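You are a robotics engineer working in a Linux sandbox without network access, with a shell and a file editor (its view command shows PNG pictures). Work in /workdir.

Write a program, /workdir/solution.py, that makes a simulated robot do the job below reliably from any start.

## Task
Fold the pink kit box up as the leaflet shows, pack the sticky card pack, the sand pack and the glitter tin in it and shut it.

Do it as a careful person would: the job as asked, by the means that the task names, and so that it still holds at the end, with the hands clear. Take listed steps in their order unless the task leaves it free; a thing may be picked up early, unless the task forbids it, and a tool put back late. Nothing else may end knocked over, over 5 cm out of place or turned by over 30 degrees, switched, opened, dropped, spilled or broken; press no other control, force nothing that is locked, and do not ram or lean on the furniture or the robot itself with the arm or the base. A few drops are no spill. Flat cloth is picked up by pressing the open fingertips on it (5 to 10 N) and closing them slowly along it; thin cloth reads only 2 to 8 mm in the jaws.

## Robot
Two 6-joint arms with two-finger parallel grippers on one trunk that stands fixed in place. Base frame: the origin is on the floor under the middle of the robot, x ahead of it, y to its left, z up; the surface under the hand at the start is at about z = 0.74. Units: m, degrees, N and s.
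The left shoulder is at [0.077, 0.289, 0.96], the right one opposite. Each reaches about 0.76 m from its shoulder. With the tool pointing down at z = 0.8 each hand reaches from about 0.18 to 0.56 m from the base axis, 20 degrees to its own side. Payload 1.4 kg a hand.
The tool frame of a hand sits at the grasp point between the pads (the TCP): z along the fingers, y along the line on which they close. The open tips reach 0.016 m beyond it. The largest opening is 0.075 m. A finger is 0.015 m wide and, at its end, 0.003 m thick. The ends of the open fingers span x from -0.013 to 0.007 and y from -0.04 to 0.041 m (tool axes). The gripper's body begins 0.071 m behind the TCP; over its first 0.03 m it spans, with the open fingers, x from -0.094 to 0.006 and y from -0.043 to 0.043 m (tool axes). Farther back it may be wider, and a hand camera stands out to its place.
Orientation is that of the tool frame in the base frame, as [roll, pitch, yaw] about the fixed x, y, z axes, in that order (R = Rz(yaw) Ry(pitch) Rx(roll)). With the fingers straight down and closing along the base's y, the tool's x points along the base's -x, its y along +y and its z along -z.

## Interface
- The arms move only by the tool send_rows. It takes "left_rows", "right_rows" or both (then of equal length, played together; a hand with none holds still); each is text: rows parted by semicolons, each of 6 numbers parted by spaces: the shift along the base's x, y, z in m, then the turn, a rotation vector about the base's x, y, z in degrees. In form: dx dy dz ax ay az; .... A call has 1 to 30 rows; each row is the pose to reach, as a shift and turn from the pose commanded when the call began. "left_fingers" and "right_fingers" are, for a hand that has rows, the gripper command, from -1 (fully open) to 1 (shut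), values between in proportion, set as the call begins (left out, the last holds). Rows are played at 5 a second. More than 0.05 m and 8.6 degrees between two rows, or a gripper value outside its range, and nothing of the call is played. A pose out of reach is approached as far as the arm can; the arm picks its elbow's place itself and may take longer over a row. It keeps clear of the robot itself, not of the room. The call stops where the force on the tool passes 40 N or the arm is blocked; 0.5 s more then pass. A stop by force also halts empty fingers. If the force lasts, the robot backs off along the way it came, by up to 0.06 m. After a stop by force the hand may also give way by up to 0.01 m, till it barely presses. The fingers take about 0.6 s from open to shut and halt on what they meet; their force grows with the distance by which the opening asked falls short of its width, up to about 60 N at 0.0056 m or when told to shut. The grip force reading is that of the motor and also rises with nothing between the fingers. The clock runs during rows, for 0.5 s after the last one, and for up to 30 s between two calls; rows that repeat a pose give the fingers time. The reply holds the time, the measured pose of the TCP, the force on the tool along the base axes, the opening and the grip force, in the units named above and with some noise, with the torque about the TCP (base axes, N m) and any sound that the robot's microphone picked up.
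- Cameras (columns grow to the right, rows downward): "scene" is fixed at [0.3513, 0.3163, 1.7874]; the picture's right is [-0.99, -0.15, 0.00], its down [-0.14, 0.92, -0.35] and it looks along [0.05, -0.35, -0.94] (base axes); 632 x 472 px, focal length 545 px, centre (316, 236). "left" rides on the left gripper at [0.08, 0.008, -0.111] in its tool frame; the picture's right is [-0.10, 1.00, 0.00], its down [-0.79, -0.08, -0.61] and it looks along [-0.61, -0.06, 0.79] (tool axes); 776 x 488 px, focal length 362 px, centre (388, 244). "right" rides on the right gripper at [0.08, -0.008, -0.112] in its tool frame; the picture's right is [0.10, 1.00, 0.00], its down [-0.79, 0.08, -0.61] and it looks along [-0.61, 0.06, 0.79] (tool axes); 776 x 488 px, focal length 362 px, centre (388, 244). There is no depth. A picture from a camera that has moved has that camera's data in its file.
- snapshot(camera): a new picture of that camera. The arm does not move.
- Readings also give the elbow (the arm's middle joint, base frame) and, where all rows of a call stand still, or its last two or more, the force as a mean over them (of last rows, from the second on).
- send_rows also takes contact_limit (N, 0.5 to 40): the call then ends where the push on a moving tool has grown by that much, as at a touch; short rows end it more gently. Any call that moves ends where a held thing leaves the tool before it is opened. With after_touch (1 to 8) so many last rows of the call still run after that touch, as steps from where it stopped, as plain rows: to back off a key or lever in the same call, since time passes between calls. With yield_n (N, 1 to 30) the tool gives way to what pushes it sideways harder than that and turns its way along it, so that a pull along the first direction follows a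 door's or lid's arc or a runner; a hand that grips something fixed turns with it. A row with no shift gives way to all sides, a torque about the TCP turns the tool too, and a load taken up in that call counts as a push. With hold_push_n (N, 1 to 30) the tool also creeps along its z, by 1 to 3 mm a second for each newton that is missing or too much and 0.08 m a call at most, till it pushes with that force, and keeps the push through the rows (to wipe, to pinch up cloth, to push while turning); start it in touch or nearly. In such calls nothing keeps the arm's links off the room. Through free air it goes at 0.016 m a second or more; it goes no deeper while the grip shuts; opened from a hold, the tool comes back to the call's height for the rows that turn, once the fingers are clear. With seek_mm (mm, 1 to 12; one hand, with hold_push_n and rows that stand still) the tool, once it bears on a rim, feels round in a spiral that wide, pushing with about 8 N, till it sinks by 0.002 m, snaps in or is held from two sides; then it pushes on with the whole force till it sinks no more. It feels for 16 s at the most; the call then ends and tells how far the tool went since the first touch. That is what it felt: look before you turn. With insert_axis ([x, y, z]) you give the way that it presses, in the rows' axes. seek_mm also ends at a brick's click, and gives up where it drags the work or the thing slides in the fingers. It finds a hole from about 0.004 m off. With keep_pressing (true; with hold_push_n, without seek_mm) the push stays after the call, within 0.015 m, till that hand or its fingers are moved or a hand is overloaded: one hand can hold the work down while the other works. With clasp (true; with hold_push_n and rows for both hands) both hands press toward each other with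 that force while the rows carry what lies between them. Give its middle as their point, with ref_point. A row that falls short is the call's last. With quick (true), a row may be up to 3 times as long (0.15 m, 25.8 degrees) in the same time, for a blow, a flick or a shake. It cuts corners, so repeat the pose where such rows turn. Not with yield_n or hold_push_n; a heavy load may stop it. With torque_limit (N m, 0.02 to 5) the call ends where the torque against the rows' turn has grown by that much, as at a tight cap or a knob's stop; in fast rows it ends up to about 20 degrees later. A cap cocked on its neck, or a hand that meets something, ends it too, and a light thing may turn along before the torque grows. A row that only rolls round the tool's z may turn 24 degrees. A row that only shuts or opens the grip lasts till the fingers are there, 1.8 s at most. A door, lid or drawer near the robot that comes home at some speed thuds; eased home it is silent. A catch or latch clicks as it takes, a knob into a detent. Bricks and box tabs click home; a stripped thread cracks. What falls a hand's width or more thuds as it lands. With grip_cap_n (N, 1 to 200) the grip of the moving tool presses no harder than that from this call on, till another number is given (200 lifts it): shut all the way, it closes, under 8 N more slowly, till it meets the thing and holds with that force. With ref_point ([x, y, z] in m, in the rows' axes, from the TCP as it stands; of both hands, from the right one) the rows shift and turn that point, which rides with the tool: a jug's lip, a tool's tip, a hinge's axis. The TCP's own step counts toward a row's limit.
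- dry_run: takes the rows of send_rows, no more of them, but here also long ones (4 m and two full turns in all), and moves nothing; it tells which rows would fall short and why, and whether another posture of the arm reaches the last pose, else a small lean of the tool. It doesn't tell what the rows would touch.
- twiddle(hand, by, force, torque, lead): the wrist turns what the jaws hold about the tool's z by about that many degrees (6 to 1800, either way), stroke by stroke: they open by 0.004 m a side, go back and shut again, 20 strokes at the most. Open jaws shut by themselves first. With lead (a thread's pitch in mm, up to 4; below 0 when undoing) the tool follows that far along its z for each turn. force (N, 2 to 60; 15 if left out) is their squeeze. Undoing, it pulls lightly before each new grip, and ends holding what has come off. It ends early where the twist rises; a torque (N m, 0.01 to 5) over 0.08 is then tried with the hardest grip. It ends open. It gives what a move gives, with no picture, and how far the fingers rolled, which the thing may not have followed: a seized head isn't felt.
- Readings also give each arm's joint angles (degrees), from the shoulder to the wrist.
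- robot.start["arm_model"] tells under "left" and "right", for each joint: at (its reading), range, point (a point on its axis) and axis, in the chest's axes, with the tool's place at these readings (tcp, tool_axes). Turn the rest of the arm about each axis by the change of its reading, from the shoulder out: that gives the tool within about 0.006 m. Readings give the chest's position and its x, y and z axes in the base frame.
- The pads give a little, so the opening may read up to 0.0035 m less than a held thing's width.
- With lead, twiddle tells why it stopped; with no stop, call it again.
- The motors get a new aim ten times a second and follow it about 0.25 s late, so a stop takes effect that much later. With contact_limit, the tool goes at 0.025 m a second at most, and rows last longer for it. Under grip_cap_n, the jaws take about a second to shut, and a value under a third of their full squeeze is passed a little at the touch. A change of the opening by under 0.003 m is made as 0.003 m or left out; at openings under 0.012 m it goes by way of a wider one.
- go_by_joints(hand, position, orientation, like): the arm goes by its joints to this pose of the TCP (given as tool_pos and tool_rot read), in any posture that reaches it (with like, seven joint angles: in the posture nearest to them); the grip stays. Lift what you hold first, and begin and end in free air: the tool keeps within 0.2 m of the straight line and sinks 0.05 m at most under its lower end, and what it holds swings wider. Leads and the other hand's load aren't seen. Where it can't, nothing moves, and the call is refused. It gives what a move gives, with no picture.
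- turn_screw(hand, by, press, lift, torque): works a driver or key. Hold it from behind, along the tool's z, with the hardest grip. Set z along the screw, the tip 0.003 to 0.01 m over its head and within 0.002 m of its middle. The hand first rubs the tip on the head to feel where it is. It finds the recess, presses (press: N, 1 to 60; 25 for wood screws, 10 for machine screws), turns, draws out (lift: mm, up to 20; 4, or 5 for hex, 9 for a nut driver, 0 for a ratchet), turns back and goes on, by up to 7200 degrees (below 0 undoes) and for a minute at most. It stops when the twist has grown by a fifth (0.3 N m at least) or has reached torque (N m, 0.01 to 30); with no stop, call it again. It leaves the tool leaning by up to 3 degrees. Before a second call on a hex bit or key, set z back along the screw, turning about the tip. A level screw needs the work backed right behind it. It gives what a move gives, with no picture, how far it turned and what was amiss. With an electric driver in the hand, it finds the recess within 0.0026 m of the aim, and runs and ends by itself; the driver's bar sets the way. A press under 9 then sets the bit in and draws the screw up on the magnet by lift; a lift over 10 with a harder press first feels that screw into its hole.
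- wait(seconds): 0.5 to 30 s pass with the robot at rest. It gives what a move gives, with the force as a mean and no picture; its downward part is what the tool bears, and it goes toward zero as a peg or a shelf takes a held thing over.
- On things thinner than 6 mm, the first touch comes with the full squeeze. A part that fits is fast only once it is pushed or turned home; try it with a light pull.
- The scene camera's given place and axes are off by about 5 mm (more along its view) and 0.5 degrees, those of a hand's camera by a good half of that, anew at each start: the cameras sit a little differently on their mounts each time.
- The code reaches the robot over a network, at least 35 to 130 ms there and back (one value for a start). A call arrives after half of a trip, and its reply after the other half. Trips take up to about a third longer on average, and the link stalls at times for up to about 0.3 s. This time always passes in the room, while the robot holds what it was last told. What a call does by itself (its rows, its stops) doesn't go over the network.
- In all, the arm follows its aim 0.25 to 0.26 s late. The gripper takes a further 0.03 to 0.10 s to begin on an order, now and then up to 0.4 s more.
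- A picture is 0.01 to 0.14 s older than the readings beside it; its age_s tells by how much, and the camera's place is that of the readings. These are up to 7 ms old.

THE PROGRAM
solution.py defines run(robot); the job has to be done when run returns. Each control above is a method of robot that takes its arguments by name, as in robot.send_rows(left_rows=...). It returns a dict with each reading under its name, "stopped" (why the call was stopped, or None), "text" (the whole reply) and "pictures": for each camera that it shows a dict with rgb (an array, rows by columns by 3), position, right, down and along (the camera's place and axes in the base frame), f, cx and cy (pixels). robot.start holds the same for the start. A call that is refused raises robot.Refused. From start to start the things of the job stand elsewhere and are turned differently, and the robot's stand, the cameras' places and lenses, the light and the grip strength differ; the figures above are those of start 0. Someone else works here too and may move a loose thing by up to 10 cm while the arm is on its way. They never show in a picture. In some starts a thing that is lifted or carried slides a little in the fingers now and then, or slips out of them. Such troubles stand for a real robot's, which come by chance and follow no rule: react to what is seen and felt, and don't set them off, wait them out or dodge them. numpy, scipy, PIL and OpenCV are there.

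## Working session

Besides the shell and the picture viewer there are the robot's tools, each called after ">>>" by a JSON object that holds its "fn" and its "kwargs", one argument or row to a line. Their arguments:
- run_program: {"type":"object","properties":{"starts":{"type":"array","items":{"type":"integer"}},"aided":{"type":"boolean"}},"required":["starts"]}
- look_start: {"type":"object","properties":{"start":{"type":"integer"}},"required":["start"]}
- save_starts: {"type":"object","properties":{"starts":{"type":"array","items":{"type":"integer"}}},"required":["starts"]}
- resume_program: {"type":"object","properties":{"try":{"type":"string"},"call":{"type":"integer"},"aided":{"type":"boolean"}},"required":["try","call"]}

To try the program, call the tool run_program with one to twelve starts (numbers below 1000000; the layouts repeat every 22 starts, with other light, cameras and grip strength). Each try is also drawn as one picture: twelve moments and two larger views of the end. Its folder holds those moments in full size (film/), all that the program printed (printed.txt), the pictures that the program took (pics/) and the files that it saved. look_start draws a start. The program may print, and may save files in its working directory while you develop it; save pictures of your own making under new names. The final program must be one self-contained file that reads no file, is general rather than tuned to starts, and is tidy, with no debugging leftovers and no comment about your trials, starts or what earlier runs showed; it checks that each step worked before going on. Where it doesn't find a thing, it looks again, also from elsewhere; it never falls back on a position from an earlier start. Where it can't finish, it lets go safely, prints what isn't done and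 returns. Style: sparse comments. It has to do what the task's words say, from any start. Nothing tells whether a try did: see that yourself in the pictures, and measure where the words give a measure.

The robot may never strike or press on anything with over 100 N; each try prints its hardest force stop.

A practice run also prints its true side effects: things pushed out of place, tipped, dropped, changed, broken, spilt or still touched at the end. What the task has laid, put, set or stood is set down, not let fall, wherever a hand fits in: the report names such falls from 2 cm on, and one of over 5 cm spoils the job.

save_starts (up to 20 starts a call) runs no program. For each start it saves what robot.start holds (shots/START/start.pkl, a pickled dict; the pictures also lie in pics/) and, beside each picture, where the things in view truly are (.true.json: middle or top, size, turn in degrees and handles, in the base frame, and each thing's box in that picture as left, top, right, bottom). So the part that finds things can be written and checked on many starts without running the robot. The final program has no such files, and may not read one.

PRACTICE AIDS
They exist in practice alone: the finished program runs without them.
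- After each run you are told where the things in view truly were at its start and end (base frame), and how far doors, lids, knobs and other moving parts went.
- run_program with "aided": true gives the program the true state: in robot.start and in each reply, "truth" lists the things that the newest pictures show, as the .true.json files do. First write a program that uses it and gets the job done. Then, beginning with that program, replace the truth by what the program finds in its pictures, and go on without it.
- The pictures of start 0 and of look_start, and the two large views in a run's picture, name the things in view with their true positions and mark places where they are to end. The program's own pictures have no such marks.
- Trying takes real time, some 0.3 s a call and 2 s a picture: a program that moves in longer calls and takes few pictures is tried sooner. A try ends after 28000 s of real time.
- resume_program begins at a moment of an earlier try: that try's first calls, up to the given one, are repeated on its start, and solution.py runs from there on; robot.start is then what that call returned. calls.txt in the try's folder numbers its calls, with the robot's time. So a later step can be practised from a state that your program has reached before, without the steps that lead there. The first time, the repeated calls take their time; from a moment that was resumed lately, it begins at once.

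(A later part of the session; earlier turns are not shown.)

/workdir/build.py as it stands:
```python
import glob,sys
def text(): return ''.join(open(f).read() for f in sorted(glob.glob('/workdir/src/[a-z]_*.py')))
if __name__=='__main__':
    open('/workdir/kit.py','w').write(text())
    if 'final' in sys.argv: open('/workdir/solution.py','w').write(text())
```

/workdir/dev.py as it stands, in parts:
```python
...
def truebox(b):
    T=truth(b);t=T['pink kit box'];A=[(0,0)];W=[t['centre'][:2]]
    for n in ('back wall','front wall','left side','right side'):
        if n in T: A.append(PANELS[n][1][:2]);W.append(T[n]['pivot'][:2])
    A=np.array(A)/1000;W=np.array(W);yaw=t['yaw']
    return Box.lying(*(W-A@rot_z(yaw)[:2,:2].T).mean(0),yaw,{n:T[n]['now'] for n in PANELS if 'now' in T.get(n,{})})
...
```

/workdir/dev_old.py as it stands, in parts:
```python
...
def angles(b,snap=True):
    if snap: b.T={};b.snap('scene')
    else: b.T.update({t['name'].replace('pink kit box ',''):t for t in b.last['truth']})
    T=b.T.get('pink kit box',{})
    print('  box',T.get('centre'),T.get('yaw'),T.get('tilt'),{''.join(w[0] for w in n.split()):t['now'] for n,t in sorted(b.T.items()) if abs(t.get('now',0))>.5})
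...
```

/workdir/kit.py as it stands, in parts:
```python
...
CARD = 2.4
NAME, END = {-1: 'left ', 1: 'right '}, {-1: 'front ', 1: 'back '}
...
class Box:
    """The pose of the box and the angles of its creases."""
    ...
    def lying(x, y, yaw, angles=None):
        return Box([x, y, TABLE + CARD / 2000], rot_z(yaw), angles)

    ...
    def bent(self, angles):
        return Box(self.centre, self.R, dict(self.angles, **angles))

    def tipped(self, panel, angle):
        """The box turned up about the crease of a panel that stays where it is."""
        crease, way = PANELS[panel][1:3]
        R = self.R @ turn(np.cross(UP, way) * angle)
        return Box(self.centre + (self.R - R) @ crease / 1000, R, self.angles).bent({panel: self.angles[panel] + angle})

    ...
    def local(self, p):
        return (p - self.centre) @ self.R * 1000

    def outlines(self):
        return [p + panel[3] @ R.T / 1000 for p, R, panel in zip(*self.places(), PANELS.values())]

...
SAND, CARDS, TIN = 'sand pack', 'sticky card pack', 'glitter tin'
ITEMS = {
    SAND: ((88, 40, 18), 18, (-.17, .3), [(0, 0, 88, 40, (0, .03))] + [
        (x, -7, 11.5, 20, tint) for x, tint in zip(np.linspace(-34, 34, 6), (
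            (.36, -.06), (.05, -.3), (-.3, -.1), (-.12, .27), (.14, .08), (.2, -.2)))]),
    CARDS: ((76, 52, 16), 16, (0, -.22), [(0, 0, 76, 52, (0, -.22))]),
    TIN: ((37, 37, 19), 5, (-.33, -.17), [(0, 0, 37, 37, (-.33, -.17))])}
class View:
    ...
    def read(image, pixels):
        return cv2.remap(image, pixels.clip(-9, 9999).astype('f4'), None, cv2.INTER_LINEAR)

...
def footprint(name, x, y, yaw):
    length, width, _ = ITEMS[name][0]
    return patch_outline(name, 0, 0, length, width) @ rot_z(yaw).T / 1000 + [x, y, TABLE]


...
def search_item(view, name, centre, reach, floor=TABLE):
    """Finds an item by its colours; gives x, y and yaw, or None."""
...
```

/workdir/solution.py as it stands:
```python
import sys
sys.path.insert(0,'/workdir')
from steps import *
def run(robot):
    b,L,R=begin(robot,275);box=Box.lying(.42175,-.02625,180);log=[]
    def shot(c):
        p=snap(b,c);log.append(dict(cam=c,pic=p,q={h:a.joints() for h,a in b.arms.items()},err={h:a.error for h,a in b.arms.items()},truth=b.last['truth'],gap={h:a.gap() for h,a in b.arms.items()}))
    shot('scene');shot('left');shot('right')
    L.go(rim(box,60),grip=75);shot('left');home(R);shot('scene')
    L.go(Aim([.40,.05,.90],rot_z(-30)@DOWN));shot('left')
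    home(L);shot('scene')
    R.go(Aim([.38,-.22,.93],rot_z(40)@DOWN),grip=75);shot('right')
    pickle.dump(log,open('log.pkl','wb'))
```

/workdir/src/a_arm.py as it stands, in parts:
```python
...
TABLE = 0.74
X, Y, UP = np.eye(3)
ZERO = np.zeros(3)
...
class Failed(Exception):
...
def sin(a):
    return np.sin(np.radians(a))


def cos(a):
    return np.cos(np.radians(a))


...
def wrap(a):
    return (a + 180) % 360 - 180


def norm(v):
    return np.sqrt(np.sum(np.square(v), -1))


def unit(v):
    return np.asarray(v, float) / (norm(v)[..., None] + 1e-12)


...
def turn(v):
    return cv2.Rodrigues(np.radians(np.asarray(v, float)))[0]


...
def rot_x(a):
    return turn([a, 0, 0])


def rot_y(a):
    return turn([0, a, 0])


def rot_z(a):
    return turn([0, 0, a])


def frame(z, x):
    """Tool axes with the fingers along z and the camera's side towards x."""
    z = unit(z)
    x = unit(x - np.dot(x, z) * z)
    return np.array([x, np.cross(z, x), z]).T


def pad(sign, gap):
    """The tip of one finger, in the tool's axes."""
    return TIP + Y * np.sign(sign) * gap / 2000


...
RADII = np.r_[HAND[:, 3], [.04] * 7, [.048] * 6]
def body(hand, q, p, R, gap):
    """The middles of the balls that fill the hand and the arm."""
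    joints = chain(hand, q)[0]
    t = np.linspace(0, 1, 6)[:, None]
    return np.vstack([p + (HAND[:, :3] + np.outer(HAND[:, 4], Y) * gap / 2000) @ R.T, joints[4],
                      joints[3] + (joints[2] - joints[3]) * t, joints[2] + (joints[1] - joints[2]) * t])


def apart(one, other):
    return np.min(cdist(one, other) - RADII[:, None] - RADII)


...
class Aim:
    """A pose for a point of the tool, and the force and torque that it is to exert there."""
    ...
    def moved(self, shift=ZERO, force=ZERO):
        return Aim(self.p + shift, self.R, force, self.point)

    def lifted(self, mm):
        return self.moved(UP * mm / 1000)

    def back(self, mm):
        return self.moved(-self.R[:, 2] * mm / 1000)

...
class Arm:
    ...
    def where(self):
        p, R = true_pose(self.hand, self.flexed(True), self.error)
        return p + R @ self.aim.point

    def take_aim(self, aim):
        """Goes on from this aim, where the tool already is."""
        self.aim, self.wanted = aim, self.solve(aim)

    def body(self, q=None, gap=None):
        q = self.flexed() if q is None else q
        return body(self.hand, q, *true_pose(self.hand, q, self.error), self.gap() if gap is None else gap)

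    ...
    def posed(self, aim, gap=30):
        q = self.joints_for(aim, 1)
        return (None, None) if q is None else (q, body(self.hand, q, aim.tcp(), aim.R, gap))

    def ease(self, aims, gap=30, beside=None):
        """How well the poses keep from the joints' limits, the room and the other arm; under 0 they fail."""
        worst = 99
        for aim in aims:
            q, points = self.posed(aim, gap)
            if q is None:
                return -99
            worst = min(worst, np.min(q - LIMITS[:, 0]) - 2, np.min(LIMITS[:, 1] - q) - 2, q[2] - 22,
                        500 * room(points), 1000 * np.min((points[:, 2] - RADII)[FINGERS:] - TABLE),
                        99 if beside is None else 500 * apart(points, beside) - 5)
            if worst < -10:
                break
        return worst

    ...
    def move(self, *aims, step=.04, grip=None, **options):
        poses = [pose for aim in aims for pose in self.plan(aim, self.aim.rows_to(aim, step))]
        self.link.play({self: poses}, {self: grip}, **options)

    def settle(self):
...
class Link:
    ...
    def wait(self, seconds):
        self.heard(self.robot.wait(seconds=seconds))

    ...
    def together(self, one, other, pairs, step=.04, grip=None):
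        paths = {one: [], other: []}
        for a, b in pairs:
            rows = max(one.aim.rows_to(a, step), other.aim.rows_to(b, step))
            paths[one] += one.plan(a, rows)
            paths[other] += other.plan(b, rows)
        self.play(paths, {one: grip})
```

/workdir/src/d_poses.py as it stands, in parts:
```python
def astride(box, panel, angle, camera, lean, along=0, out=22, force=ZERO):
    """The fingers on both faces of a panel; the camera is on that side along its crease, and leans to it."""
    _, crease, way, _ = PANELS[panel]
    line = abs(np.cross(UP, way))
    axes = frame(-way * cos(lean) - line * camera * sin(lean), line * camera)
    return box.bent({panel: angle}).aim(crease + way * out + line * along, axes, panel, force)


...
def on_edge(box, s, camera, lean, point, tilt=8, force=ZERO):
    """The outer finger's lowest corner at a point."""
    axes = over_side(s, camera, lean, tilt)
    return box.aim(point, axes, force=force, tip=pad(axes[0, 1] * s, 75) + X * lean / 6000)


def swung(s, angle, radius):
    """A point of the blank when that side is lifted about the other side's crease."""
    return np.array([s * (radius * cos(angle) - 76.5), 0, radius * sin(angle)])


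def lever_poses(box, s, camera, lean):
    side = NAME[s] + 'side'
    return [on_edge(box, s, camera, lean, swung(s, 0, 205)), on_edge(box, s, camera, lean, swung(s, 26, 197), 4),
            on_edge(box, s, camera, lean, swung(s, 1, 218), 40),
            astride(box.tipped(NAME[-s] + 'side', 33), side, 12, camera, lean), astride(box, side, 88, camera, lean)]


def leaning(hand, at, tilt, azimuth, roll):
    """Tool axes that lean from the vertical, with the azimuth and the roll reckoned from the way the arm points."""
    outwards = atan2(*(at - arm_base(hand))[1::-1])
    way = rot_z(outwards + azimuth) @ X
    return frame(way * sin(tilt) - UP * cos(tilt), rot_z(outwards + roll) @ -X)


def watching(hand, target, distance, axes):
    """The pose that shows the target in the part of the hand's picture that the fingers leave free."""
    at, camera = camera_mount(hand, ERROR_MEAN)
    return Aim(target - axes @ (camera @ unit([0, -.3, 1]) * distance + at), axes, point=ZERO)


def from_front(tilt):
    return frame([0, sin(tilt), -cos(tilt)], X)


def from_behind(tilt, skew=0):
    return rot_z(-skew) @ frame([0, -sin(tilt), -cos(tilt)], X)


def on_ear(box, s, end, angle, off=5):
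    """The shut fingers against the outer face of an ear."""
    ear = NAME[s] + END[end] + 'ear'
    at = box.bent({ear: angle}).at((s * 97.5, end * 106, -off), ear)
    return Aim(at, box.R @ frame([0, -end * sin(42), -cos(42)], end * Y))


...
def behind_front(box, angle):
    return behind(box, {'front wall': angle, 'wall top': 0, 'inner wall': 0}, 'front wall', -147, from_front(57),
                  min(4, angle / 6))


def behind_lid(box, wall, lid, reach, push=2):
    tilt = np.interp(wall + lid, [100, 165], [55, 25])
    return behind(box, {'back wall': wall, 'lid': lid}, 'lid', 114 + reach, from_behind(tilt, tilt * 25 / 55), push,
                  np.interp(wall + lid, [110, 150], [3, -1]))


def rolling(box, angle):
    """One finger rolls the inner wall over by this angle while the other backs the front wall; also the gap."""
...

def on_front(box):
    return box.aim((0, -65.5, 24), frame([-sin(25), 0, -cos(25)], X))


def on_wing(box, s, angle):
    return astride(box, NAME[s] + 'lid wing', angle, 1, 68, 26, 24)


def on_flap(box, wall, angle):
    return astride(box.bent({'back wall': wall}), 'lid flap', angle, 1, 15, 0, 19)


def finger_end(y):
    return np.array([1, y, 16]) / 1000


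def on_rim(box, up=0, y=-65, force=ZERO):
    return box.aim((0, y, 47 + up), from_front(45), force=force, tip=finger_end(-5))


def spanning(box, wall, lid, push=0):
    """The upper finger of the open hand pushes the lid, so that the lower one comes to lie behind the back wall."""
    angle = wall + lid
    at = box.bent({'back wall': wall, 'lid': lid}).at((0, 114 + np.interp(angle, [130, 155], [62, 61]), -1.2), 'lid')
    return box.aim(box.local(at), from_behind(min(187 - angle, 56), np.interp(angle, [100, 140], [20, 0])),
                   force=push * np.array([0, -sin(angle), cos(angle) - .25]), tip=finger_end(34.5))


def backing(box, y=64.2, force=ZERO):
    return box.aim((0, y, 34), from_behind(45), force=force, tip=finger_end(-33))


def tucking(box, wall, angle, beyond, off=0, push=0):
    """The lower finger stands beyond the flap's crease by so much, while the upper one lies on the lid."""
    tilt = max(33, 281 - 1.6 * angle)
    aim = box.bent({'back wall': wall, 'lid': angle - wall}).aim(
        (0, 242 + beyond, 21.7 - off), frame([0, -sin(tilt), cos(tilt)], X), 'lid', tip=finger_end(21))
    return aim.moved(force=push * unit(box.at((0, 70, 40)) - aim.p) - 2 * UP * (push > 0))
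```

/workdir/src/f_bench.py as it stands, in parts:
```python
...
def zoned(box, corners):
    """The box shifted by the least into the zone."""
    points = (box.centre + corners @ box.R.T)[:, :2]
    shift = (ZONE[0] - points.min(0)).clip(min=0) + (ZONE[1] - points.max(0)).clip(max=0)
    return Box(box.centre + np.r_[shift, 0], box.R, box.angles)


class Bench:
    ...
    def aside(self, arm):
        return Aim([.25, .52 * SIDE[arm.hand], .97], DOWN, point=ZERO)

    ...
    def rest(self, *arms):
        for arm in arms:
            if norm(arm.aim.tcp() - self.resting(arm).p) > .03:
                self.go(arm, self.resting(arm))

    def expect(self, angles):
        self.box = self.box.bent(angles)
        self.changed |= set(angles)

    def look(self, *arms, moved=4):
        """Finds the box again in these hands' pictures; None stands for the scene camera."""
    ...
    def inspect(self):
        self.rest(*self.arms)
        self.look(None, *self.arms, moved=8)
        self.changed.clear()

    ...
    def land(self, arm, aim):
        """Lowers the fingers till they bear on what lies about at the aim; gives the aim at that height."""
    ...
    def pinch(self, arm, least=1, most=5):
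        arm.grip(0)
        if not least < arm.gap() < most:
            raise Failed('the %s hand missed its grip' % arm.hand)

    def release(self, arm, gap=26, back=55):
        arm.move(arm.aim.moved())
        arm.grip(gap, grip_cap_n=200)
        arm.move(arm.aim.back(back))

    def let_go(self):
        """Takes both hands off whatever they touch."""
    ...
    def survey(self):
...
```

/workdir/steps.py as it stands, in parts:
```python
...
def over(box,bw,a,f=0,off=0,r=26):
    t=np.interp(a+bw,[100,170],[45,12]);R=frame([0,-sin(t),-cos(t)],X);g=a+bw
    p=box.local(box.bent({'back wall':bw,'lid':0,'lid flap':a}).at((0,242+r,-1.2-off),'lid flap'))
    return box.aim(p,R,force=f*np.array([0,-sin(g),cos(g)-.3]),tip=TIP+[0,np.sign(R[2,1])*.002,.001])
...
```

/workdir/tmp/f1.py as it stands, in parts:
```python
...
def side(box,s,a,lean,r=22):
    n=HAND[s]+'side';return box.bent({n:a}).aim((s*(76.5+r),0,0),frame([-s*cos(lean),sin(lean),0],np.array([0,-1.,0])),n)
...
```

```bash
cd /workdir; python3 - <<'E'
s=open('src/a_arm.py').read()
s=s.replace("def ease(self, aims, gap=30, beside=None):","def ease(self, aims, gap=30, beside=None, least=-5):").replace("if worst < -10:","if worst < least:")
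open('src/a_arm.py','w').write(s)
s=open('src/d_poses.py').read()
s=s.replace('''def on_front(box):
    return box.aim((0, -65.5, 24), frame([-sin(25), 0, -cos(25)], X))


''','')
s+='''

class Grip:
    """A way for a hand to hold the box: by a side, or by the front wall where s is 0."""

    def __init__(self, arm, s, camera, lean, along=0):
        self.arm, self.s, self.camera, self.lean, self.along = arm, s, camera, lean, along

    def pose(self, box, angle=88):
        if self.s:
            return astride(box, NAME[self.s] + 'side', angle, self.camera, self.lean, self.along, 23)
        return box.aim((self.along, -65.5, 24), frame([-self.camera * sin(self.lean), 0, -cos(self.lean)], X * self.camera))

    def approach(self, box):
        """The poses above the panel, before it, astride it and with the fingers shut."""
        angle = box.angles[NAME[self.s] + 'side'] if self.s else 88
        aim = self.pose(box, np.clip(angle, 36, 88))
        if angle > 30:
            return [aim.back(35).lifted(25), aim.back(35), aim, aim]
        low = Aim(box.at((self.s * 103.5, self.along, 3)), aim.R, point=pad(-aim.R[2, 1], 26))
        before = low.moved(box.R[:, 0] * self.s * .028)
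        return [before.lifted(60), before.lifted(4), low, aim]

    def ease(self, box):
        return min(self.arm.ease(self.approach(box), least=0), 12)
'''
open('src/d_poses.py','w').write(s)
E
cat > src/g_fold.py <<'E'


def best(options):
    return max(options, key=lambda option: option[0], default=(-np.inf, None))


def ranked(options):
    return sorted(options, key=lambda option: -option[0])


def offset(box, goal):
    """How far the box is from a place; up to 1 it is there."""
    return max(norm(box.centre[:2] - goal[:2]) / .018, abs(wrap(box.yaw() - goal[2])) / 5)


class Carrier(Bench):
    """Takes the box by a wall and turns it to where the hands can work on it."""

    def corners(self):
        return self.box.local(np.vstack(self.box.outlines())) / 1000

    def places(self):
        corners = self.corners()
        boxes = [Box.lying(*place, self.box.angles) for place in product(
            np.arange(.35, .54, .03), np.arange(-.13, .13, .04), range(-180, 180, 15))]
        return [box for box in boxes + [self.box] if norm(zoned(box, corners).centre - box.centre) < .003]

    def route(self, grip, goals):
        """The way to the best of the goals on which the hand can keep its grip, with its merit."""
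        start, corners, beside = self.box, self.corners(), self.other(grip.arm).body()
        options = []
        for merit, goal in goals:
            spin, shift = wrap(goal.yaw() - start.yaw()), goal.centre - start.centre
            options += [(merit - abs(each) / 40 - 15 * norm(shift), each, shift) for each in (spin, spin % -360, spin % 360)]
        for merit, spin, shift in ranked(options):
            def at(t):
                return zoned(Box(start.centre + shift * t, rot_z(spin * t) @ start.R, start.angles), corners)
            steps = np.linspace(0, 1, int(max(abs(spin) / 6, norm(shift) / .02)) + 2)
            if grip.arm.ease((grip.pose(at(t)).lifted(10) for t in steps[:0:-1]), 5, beside, 0) > 0:
                return merit, [at(t) for t in steps]
        return -np.inf, None

    def carry(self, grip, goals):
        route, arm = self.route(grip, goals)[1], grip.arm
        if route is None:
            raise Failed('the box can\'t be carried on')
        if offset(self.box, (*route[-1].centre[:2], route[-1].yaw())) > .3:
            lift = 6 if self.box.angles['back wall'] > 20 else 14
            self.box = route[len(route) // 2]
            arm.move(arm.aim.lifted(lift), *[grip.pose(box).lifted(lift) for box in route], step=.025, holding=True)
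            self.box = route[-1]
            arm.settle()
            arm.move(grip.pose(self.box))

    def take(self, grip, press=0):
        arm = grip.arm
        self.reach(arm, lambda: grip.approach(self.box)[0], 30)
        _, before, around, shut = grip.approach(self.box)
        arm.move(before, grip=30 if around is shut else 26)
        if around is not shut:
            arm.settle()
        arm.move(around, step=.015)
        if around is shut:
            arm.settle()
        else:
            arm.move(shut, grip=0, step=.005)
        self.pinch(arm, *((1, 5) if grip.s else (5, 12)))
        arm.move(grip.pose(self.box).pressing(press), step=.01)

    def grips(self):
        if self.box.angles['inner wall'] > 60:
            return [Grip(arm, 0, camera, 25) for arm, camera in product(self.arms, (1, -1))]
        return [Grip(arm, s, camera, lean) for arm, s, camera, lean in product(self.arms, NAME, (1, -1), (10, 27))
                if self.box.angles[NAME[s] + 'side'] > 9]

    def stroke(self, goals):
        options = [(self.route(grip, goals)[0] + ease / 3, grip) for grip in self.grips() if (ease := grip.ease(self.box)) > 0]
        grip = best(options)[1]
        if grip is None:
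            raise Failed('no hand can take the box')
        self.take(grip)
        self.carry(grip, goals)
        self.release(grip.arm)
        self.inspect()

    def towards(self, goal):
        return [(-3 * offset(box, goal), box) for box in self.places()] + [(5, Box.lying(*goal, self.box.angles))]

    def bring(self, goal, slack=1):
        for _ in range(5):
            if offset(self.box, goal) <= slack:
                return
            self.stroke(self.towards(goal))
        raise Failed('the box doesn\'t get to its place')

    def hold_at(self, goal):
        """The left hand takes the front wall and holds the box down at this place."""
        grip = Grip(self.left, 0, 1, 25)
        goals = [(0, Box.lying(*goal, self.box.angles))]
        if grip.ease(self.box) < 0 or self.route(grip, goals)[1] is None:
            self.bring(goal, 2)
        self.take(grip)
        self.carry(grip, goals)
        self.left.move(self.left.aim.pressing(6))
        return self.left.aim


class Folder(Carrier):
    """The folds, in the leaflet's order. Card springs back, so each is bent well past its angle."""

    def angle(self, crease):
        return self.box.angles[crease]

    def lever_plan(self, box):
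        """The easiest way for one hand to lift a side's edge while the other holds the opposite side down."""
        options, found = [], (-np.inf, None)
        for arm, s, camera, lean in product(self.arms, NAME, (1, -1), (0, 12, -12, 25)):
            poses = lever_poses(box, s, camera, lean)
            cost = abs(lean) / 6 + 100 * max(0, .3 - poses[0].p[0]) + self.random.uniform(0, .5)
            options.append((min(arm.ease(poses, 75, least=0), 14) - cost, Grip(arm, s, camera, lean), poses))
        for ease, grip, poses in ranked(options)[:5]:
            if ease <= max(found[0], -4):
                break
            holder, bodies = self.other(grip.arm), [grip.arm.posed(pose, 75)[1] for pose in poses[:4]]
            if any(points is None for points in bodies):
                continue
            for y, (tilt, azimuth), roll in product((0, -30, 30), LEANS, (0, -60, 60)):
                at = box.at((-93 * grip.s, y, 1.2))
                aim = Aim(at, leaning(holder.hand, at, tilt, azimuth, roll))
                value = min(holder.ease([aim, aim.lifted(50)], 0, least=0), ease) - abs(y) / 10
                if value > found[0]:
                    points = holder.posed(aim, 0)[1]
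                    value = min(value, *(500 * apart(points, each) - 5 for each in bodies))
                    found = best([found, (value, (grip, box.local(at), box.R.T @ aim.R))])
        return found

    def drag(self):
        """Slides the flat blank under two fingertips to where it is easier to lift."""
        corners = self.corners()
        goals = [zoned(Box.lying(x, y, self.box.yaw()), corners) for x, y in product((.36, .41, .46), np.arange(-.16, .17, .04))]
        goal = best((self.lever_plan(box)[0] - 15 * norm(box.centre - self.box.centre), box) for box in goals)[1]
        options = []
        for arm, y, (tilt, azimuth), roll in product(self.arms, (0, 150), LEANS, (0, -60, 60)):
            at = self.box.at((0, y, 1.2))
            aim = Aim(at, leaning(arm.hand, at, tilt, azimuth, roll))
            ease = arm.ease([aim, aim.lifted(60), aim.moved(goal.centre - self.box.centre)], 0, least=0)
            options.append((min(ease, 14) - tilt / 10 - y / 50, arm, (0, y, 1.2), self.box.R.T @ aim.R))
        _, arm, at, axes = best(options)
        self.reach(arm, lambda: self.box.aim(at, axes).lifted(60), 0)
        start, shift = self.land(arm, self.box.aim(at, axes)).pressing(9), goal.centre - self.box.centre
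        push = start.force + unit(shift) * 5.4
        arm.move(start, start.moved(force=push), start.moved(shift, push), start.moved(shift), step=.012)
        self.box = Box(goal.centre, self.box.R)
        arm.move(arm.aim.lifted(60))

    def lever(self, grip, hold_at, hold_axes):
        """Lifts a side's edge with a fingertip, bends the opposite crease by it, and grips the raised side."""
        arm, holder, s = grip.arm, self.other(grip.arm), grip.s

        def edge(point, tilt=8, force=ZERO):
            return on_edge(self.box, s, grip.camera, grip.lean, point, tilt, force)
        self.reach(holder, lambda: self.box.aim(hold_at, hold_axes).lifted(50), 0)
        held = self.land(holder, self.box.aim(hold_at, hold_axes)).pressing(18)
        holder.move(held)
        self.reach(arm, lambda: edge((128 * s, 0, 60)), 75)
        landed = self.land(arm, edge((128 * s, 0, -1.2)))
        arm.move(landed.lifted(-.3).moved(self.box.R[:, 0] * s * -.015), step=.003)
        touch = np.array([self.box.local(arm.where())[0], 0, self.box.local(landed.p)[2]])
        arm.take_aim(edge(touch, force=-3 * s * X))

        def lifting(angle, push=8):
            along, across = np.array([s * cos(angle), 0, sin(angle)]), np.array([-s * sin(angle), 0, cos(angle)])
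            aim = edge(touch + (along - s * X) * 197.5, np.interp(angle, [12, 26], [8, 4]), across * min(1, angle / 20) - along * push)
            return aim, held.moved(force=held.force - .4 * aim.force * [1, 1, 0])
        self.link.together(arm, holder, [lifting(0)])
        self.link.together(arm, holder, map(lifting, np.r_[.6, 1.2, 2, 3.2, 4.6, np.linspace(7, 26, 9)]))
        self.link.wait(2)
        slid = norm(arm.where() - arm.aim.p) > .01
        self.link.together(arm, holder, [lifting(12), lifting(10, 0), (edge(touch + (20 * s, 0, 35)), held)], step=.015)
        if slid:
            raise Failed('the fingertip slid off the blank\'s edge')
        arm.move(*[edge(swung(s, *at), 40) for at in ((8, 222), (1, 215), (1, 182), (10, 178), (20, 178), (31, 178))], step=.02)
        flat, opposite = self.box, NAME[-s] + 'side'
        arm.move(grip.pose(flat.tipped(opposite, 34), 12), step=.012, grip=0)
        self.link.wait(1.5)
        self.pinch(arm)
        self.box = flat.tipped(opposite, 34)
        holder.move(held.moved(), held.back(60))
        self.rest(holder)
        self.box = flat
        self.expect({opposite: 14, NAME[s] + 'side': 45})
        arm.move(*[grip.pose(flat.tipped(opposite, 34 * (1 - t)), 12 + 76 * t) for t in np.linspace(.2, 1, 5)], step=.02)

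    def overfolding(self, grip):
        """The places where the hand can bend its side far over."""
        eases = [(grip.arm.ease([grip.pose(box, angle) for angle in (153, 120, 88)], 5, least=3), box) for box in self.places()]
        return [(min(ease, 14) - abs(wrap(box.yaw() - MIDDLE[2])) / 60, box) for ease, box in eases if ease > 3]

    def gripping(self, s):
        """The places where a hand can get under this side."""
        grips = [grip for grip in self.grips() if grip.s == s]
        return [(ease, box) for box in self.places() if (ease := max(grip.ease(box) for grip in grips)) > 3]

    def open_sides(self):
        return [s for s in NAME if self.angle(NAME[s] + 'side') < 68]

    def fold_sides(self):
        grips = [grip for grip in self.grips() if grip.s in self.open_sides()]
        if grips:
            grip = best((ease + self.route(grip, self.overfolding(grip))[0], grip)
                        for grip in grips if (ease := grip.ease(self.box)) > 0)[1]
            if grip is None:
                return self.stroke(self.gripping(grips[0].s))
            self.take(grip)
        else:
            ease, plan = self.lever_plan(self.box)
            if ease < 2:
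                self.drag()
                self.inspect()
                plan = self.lever_plan(self.box)[1]
            if plan is None:
                raise Failed('no hand can lift the blank\'s edge')
            grip = plan[0]
            self.lever(*plan)
        arm = grip.arm
        self.carry(grip, self.overfolding(grip))
        arm.move(*[grip.pose(self.box, angle).pressing(3) for angle in np.linspace(88, 151, 8)])
        self.link.wait(3)
        arm.move(*[grip.pose(self.box, angle) for angle in np.linspace(151, 88, 5)])
        self.expect({NAME[grip.s] + 'side': 84})
        with suppress(Failed):
            self.carry(grip, self.gripping(-grip.s) if self.open_sides() else self.towards(MIDDLE))
        self.release(arm)

    def open_ears(self):
        return [(s, end) for end, s in product((1, -1), NAME) if self.angle(NAME[s] + END[end] + 'ear') < 72]

    def fold_ears(self):
        s, end = self.open_ears()[0]
        arm = self.right if end > 0 else self.left
        self.bring(MIDDLE)
        self.take(Grip(self.other(arm), s, -end, 30, -40 if end > 0 else 30), 8)

        def pushing(angle, off=5):
            return on_ear(self.box.bent({NAME[s] + 'side': 88}), s, end, angle, off)
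        self.reach(arm, lambda: pushing(-11, 14).lifted(45), 0)
        arm.move(pushing(-11, 14), *map(pushing, np.linspace(-11, 159 + 2 * end, 18)))
        self.expect({NAME[s] + END[end] + 'ear': 90})
        self.link.wait(2.5)
        arm.move(*map(pushing, (135, 115, 95, 75)), pushing(75).lifted(50))
        self.release(self.other(arm))

    def front_locked(self):
        return self.angle('front wall') > 80 and self.angle('wall top') + self.angle('inner wall') > 165

    def lift_under(self, holder, arm, axes, outside, inside, lift):
        """The holder lifts the box, the other hand's shut fingers go under its end, and the box is set down on them."""
        held = holder.aim
        self.reach(arm, lambda: self.box.aim((0, outside, 70), axes), 0)
        holder.move(held.lifted(lift), step=.02, holding=True)
        arm.move(self.box.aim((0, outside, 8), axes))
        arm.settle()
        arm.move(self.box.aim((0, inside, 8), axes))
        holder.move(held.moved(), held, step=.01)

    def fold_front(self):
        arm, holder = self.left, self.right
        self.bring(MIDDLE)
        self.take(Grip(holder, 1, 1, 30, 30), 8)
        self.lift_under(holder, arm, from_front(57), -195, -150, 40)
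        arm.move(*[behind_front(self.box, angle) for angle in range(15, 91, 15)], step=.02)
        self.expect({'front wall': 86, 'wall top': 3, 'inner wall': 3})
        self.look(arm, holder, moved=3)
        for angle in range(0, 166, 15):
            aim, gap = rolling(self.box, angle)
            arm.move(aim, grip=gap, step=.006)
        aim = rolling(self.box, 180)[0]
        self.expect({'front wall': 89, 'wall top': 80, 'inner wall': 100})
        arm.move(aim.pressing(3), step=.006, grip=0, grip_cap_n=40)
        arm.grip(0)
        arm.grip(0, grip_cap_n=20)
        for push in (10, 18, 24, 30):
            arm.move(aim.pressing(push), aim.pressing(push))
        self.release(arm, 30, 50)
        self.release(holder)

    def raise_back(self):
        arm = self.right
        self.hold_at(MIDDLE)
        self.lift_under(self.left, arm, from_behind(55, 25), 300, 255, 35)
        arm.move(*[behind_lid(self.box, *angles, 143, 1.6) for angles in (
            (12, 8), (30, 13), (45, 14), (60, 15), (75, 16), (90, 18), (70, 10))],
                 behind_lid(self.box, 45, 2, 143, 0), behind_lid(self.box, 28, 0, 143, 0), step=.025)
        self.expect({'back wall': 36, 'lid': 2})
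        arm.move(arm.aim.back(50))
        self.release(self.left, 30, 50)

    def bend(self, pose, start, peak, rest):
        """The right hand takes a panel of the lid, bends it over and lets it come back."""
        arm = self.right
        self.reach(arm, lambda: pose(start).back(50), 32)
        arm.move(pose(start).back(35))
        arm.move(pose(start), step=.02)
        arm.settle()
        self.pinch(arm)
        arm.move(*map(pose, np.linspace(start, peak, 12)[1:]))
        self.link.wait(2.5)
        arm.move(*map(pose, np.linspace(peak, rest, 5)))
        self.release(arm, 24, 45)

    def open_wings(self):
        return [s for s in NAME if self.angle(NAME[s] + 'lid wing') < 81]

    def fold_wings(self):
        s = self.open_wings()[0]
        wing = NAME[s] + 'lid wing'
        self.hold_at(WING_PLACE[s])
        self.bend(lambda angle: on_wing(self.box, s, angle), max(20, self.angle(wing)), 156, 88)
        self.expect({wing: 87})
        self.release(self.left, 30, 50)

    def fold_flap(self):
        self.hold_at(MIDDLE)
        self.bend(lambda angle: on_flap(self.box, np.interp(angle, [0, 90], [self.angle('back wall'), 20]), angle),
                  self.angle('lid flap'), 122, 70)
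        self.expect({'lid flap': 69, 'back wall': 28})
        self.release(self.left, 30, 50)

    def shut(self):
        arm, backer = self.left, self.right
        self.bring(MIDDLE)
        self.reach(arm, lambda: on_rim(self.box, 40), 10)
        arm.move(self.land(arm, on_rim(self.box)).moved(force=self.box.R @ [0, 5, -20]))
        held = arm.aim
        self.reach(backer, lambda: spanning(self.box, self.angle('back wall') - 10, 0).back(50), 66)
        box = self.box
        backer.move(spanning(box, self.angle('back wall') - 10, 0))
        backer.move(*[spanning(box, *angles, 4) for angles in ((45, 4), (60, 8), (75, 12), (90, 16), (90, 32), (90, 45))], step=.012)
        backer.move(backing(box, force=[0, -2, -4]), step=.008)
        self.expect({'back wall': 90, 'lid': 45})
        arm.move(held.moved(), on_rim(box, 10), on_rim(box, 14, -105), step=.015)
        above = tucking(box, 90, 135, 22, -9)
        arm.move(above.moved(box.R @ [0, -.07, .02]), grip=42)
        self.look(arm, moved=5)
        box, backed = self.box, backer.aim
        above = tucking(box, 90, 135, 22, -9)
        arm.move(above.lifted(20))
        arm.move(above, tucking(box, 89, 157, 20), step=.01)
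        arm.settle()
        for angle, beyond, push in ((157, 8, 2), (157, 2, 4), (157, -4, 5), (162, -5, 5), (167, -5, 5), (168, 14, 0)):
            aim = tucking(box, 88, angle, beyond, push=push)
            self.link.together(arm, backer, [(aim if push else aim.pressing(3), backed.moved(force=box.R[:, 1] * -max(push, 1)))], .006)
        self.expect({'back wall': 89, 'lid': 88, 'lid flap': 92, 'wall top': 89, 'inner wall': 90})

        def pressing(up, push):
            return box.aim((0, -32, 46.2 + up), from_front(10), force=-UP * push, tip=finger_end(-22.5))
        arm.move(pressing(14, 3), pressing(0, 8), pressing(0, 12), step=.005)
        self.link.wait(2)
        backer.move(backing(box, 84), backing(box, 84).back(50))
        arm.move(pressing(0, 0), pressing(50, 0), step=.015)

    def is_shut(self):
        return self.angle('back wall') > 83 and self.angle('back wall') + self.angle('lid') > 175
E
cat > src/h_pack.py <<'E'


# Where the items wait while the box is folded, and their places in it: x and y in mm, and their turn.
WAITING = [(.3, .39), (.41, .38), (.33, .5), (.44, .49), (.34, -.45), (.45, -.46), (.33, -.56)]
SLOTS = {SAND: (40, 6, 90), CARDS: (-25, -16, 0), TIN: (-26, 38, 0)}


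def holding(place, spin, lean, tilt=0):
    """The fingers round an item that lies at x, y, its yaw and its floor."""
    x, y, yaw, floor = place
    return Aim([x, y, floor + .0045 + .003 * abs(sin(lean)) + .028 * abs(sin(tilt))],
               rot_z(yaw + spin) @ rot_x(tilt) @ rot_y(lean) @ frame(-UP, X))


def item_balls(name, place):
    """Balls of the item's height that fill it."""
    length, width, height = ITEMS[name][0]
    reach = np.subtract([length, width], height) / (2.8 if name == TIN else 2)
    points = np.array(list(product(np.linspace(-1, 1, 6) * reach[0], np.linspace(-1, 1, 4) * reach[1], [height / 2])))
    return points @ rot_z(place[2]).T / 1000 + [*place[:2], place[3]]


class Job(Folder):
    """Moves the items, and takes the steps in their order."""

    def spot(self, name, view, centre, reach):
        """Looks for an item on the table and in the box."""
        for floor in (TABLE, TABLE + CARD / 1000):
            found = search_item(view, name, np.array(centre), reach, floor)
            if found:
                inside = np.all(abs(self.box.local(np.r_[found[:2], floor])[:2]) < (76, 69))
                self.items[name] = (*found, TABLE + inside * CARD / 1000)
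                return True
        return False

    def peer(self, at, arms):
        """A hand's picture of a place on the table."""
        target, options = np.r_[at[:2], TABLE], []
        for arm, distance, tilt, azimuth, roll in product(arms, (.24, .3), (0, 15, 30), (0, -60, 60), (0, -50, 50)):
            aim = watching(arm.hand, target, distance, leaning(arm.hand, target, tilt, azimuth, roll))
            ease = arm.ease([aim], 75, self.other(arm).body(), 0)
            if ease > 0:
                room_left = np.min(self.box.distance(arm.posed(aim, 75)[1]) - RADII)
                options.append((min(ease, 12, 400 * room_left) - tilt / 8 - 30 * distance - abs(roll) / 40, arm, aim))
        if not options:
            raise Failed('no hand can look there')
        _, arm, aim = best(options)
        self.go(arm, aim, 75)
        arm.settle()
        return self.sight.view(arm)

    def nearest(self, at):
        return self.left if at[1] > -.05 else self.right

    def locate(self, name):
        """Finds an item, from close by if it was seen before, else from all sides; ends with a close look."""
        for _ in range(2):
            if name in self.items:
                at = self.items.pop(name)
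                if self.spot(name, self.peer(at, [self.nearest(at)]), at[:2], .12) and norm(np.subtract(self.items[name], at)[:2]) < .06:
                    return
            if name not in self.items:
                self.search(name)
        if name not in self.items:
            raise Failed('the %s isn\'t seen' % name)

    def search(self, name):
        for arm in self.arms:
            self.go(arm, self.aside(arm))
        if self.spot(name, self.sight.view(), (.44, 0), (.26, .56)):
            return
        for at in product((.35, .52), (.3, 0, -.3, .48, -.5)):
            with suppress(Failed):
                view = self.peer(at, [self.nearest(at)])
                self.go(view.arm, self.aside(view.arm))
                if self.spot(name, view, at, .16):
                    return

    def clearance(self, name, points, radii):
        """How far these balls keep from the box and the other items."""
        gaps = [np.min(cdist(points, item_balls(other, place)) - radii[:, None]) - .009
                for other, place in self.items.items() if other != name]
        return min(gaps + [np.min(self.box.distance(points) - radii) if self.angle('left side') > 30 else 1])

    def item_route(self, name, arm, grasp, goal):
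        """Places that carry the item to its goal as low as it can go, with their merit."""
        start, found = np.array(self.items[name]), (-np.inf, None)
        vias = [(start + goal)[:2] / 2] + [self.box.at((x, y, 0))[:2] for x, y in product((145, -145), (30, 120))]
        for via, pace in product(vias, (1, .4, 2.5)):
            legs = np.cumsum([0, norm(via - start[:2]), norm(goal[:2] - via)])
            merit, route = -15 * legs[2], []
            for t in np.linspace(0, 1, int(legs[2] / .025 + abs(goal[2] - start[2]) / 20) + 3):
                place = np.array([*(np.interp(t * legs[2], legs, each) for each in zip(start, via, goal)),
                                  start[2] + (goal[2] - start[2]) * t ** pace, TABLE])
                for lift in (.03, .062, .1, .14, .18, None):
                    if lift is None or merit - 100 * lift < found[0]:
                        break
                    aim = holding(place + [0, 0, 0, lift], *grasp)
                    if arm.ease([aim], ITEMS[name][0][1], least=0) > 0 and self.clearance(
                            name, np.vstack([arm.posed(aim, ITEMS[name][0][1])[1], item_balls(name, place + [0, 0, 0, lift])]),
                            np.r_[RADII, [.009] * 24]) > .009:
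                        route.append(place + [0, 0, 0, lift])
                        break
                if not route or norm(route[-1][:3] - place[:3]) > 0:
                    break
            else:
                route = np.array(route)
                route[:, 3] = np.max([np.r_[route[1:, 3], 0], route[:, 3], np.r_[0, route[:-1, 3]]], 0)
                found = best([found, (merit - 100 * (route[:, 3].max() - TABLE), route)])
        return found

    def transfer_plan(self, name, goals):
        """The best hand, grasp and route that take the item to one of the goals."""
        place, width = self.items[name], ITEMS[name][0][1]
        options = []
        for arm, spin, lean, tilt in product(
                self.arms, range(0, 360, 30 if name == TIN else 180), (0, 12, 24, 36, -12), (0, 10, -10)):
            pick = holding(place, spin, lean, tilt)
            ease = min(arm.ease([pick, pick.lifted(35)], width + 18, least=0), 12)
            if ease <= 0:
                continue
            ease = min(ease, 8 + 1000 * self.clearance(name, arm.posed(pick, width + 14)[1], RADII))
            for merit, (x, y, yaw, floor) in goals:
                for change in np.arange(-270, 271, 30) if yaw is None else (yaw - place[2]) % 180 + np.array([-360, -180, 0, 180]):
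                    goal = np.array([x, y, place[2] + change, floor])
                    put = holding(goal, spin, lean)
                    value = merit - abs(lean) / 8 - abs(tilt) / 2 - abs(change) / 50
                    if abs(change) <= 270 and (end := arm.ease([put, put.lifted(60)], width, least=0)) > 0:
                        end = min(end, 8 + 1000 * self.clearance(name, arm.posed(put, width + 7)[1], RADII))
                        options.append((value + min(ease, end), arm, (spin, lean), tilt, goal))
        for _, arm, grasp, tilt, goal in ranked(options)[:12]:
            route = self.item_route(name, arm, grasp, goal)[1]
            if route is not None:
                return arm, grasp, tilt, goal, route
        return None

    def transfer(self, name, goals):
        plan = self.transfer_plan(name, goals)
        if plan is None:
            raise Failed('no hand can take the %s there' % name)
        arm, grasp, tilt, goal, route = plan
        width, place = ITEMS[name][0][1], self.items[name]
        self.rest(self.other(arm))
        self.go(arm, holding(route[0], *grasp, tilt).lifted(15), min(75, width + 24))
        arm.settle()
        if self.spot(name, self.sight.view(arm), place[:2], .12):
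            seen = np.array(self.items[name])
            seen[2] = place[2] + (name != TIN) * wrap(2 * (seen[2] - place[2])) / 2
            if norm((seen - place)[:2]) > .02 or abs(seen[2] - place[2]) > 12:
                raise Failed('the %s has been moved' % name)
            place = seen
        pick = holding(place, *grasp, tilt)
        arm.move(pick.lifted(26), grip=min(75, width + 18))
        arm.settle()
        arm.move(pick, step=.012)
        arm.grip(0, grip_cap_n=14)
        self.pinch(arm, width - 6, width + 5)
        try:
            arm.move(pick.lifted(15), *[holding(each, *grasp) for each in route], step=.03, holding=True)
        finally:
            self.items[name] = (*arm.where()[:2], goal[2], goal[3])
        put = holding(goal, *grasp)
        arm.settle()
        arm.move(put.lifted(8), step=.015, holding=True)
        arm.settle()
        arm.move(put.lifted(-1), step=.004)
        arm.grip(width + 7, grip_cap_n=200)
        arm.move(put.lifted(60))
        self.items[name] = tuple(goal)

    def in_the_way(self):
        return [name for name in ITEMS if name not in self.items
                or ZONE[0, 1] - .06 < self.items[name][1] < ZONE[1, 1] + .06]

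    def clear_table(self):
        name = self.in_the_way()[0]
        self.locate(name)
        if name in self.in_the_way():
            others = [place[:2] for other, place in self.items.items() if other != name]
            self.transfer(name, [(-15 * norm(np.subtract(at, self.items[name][:2])), (*at, None, TABLE)) for at in WAITING
                                 if at[1] * self.items[name][1] > -.02 and all(norm(np.subtract(at, each)) > .105 for each in others)])

    def unpacked(self):
        def packed(name):
            corners = self.box.local(footprint(name, *self.items[name][:3]))[:, :2]
            return np.all(corners > (-69, -52)) and np.all(corners < (69, 66))
        return [name for name in SLOTS if name not in self.items or not packed(name)]

    def pack(self):
        name = self.unpacked()[0]
        self.bring(MIDDLE)
        self.locate(name)
        x, y, yaw = SLOTS[name]
        self.transfer(name, [(0, (*self.box.at((x, y, 0))[:2], None if name == TIN else self.box.yaw() + yaw, TABLE + CARD / 1000))])
        self.inspect()
        self.locate(name)

    def steps(self):
        """Each step: what it does, what is left of it, and how many tries it has."""
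        return [
            ('put the items out of the way', self.clear_table, self.in_the_way, 9),
            ('fold the sides', self.fold_sides, self.open_sides, 9),
            ('fold the ears', self.fold_ears, self.open_ears, 9),
            ('lock the front wall', self.fold_front, lambda: not self.front_locked(), 4),
            ('raise the back wall', self.raise_back, lambda: self.angle('back wall') < 20, 3),
            ('fold the wings', self.fold_wings, self.open_wings, 6),
            ('fold the flap', self.fold_flap, lambda: self.angle('lid flap') < 55, 3),
            ('pack the items', self.pack, self.unpacked, 9),
            ('shut the lid', self.shut, lambda: not self.is_shut(), 3)]

    def attempt(self, step):
        try:
            step()
        except Failed:
            self.let_go()
        with suppress(Failed):
            self.inspect()

    def work(self):
        """Gives the steps that aren't done."""
        steps = self.steps()
        for k, (_, step, left, tries) in enumerate(steps):
            for _ in range(tries):
                if left():
                    self.attempt(step)
            if left():
                return [name for name, *_ in steps[k:]]
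        return []


def run(robot):
    job = Job(robot)
    left = [name for name, *_ in job.steps()]
    try:
        job.survey()
        left = job.work()
    except (Failed, robot.Refused) as trouble:
        print('Stopped:', trouble)
        with suppress(robot.Refused):
            job.let_go()
    print('Not done: ' + ', '.join(left) if left else 'The box is folded, packed and shut.')
E
python3 - <<'E'
s=open('/workdir/src/g_fold.py').read()
s=s.replace('''

def best(options):''','''

LEANS = [(0, 0), *product((18, 36), (0, -45, 45, -90, 90))]


def best(options):''',1)
open('/workdir/src/g_fold.py','w').write(s)
E
python3 build.py; python3 -c "import kit"; wc -l kit.py
```

```text
1917 kit.py
```

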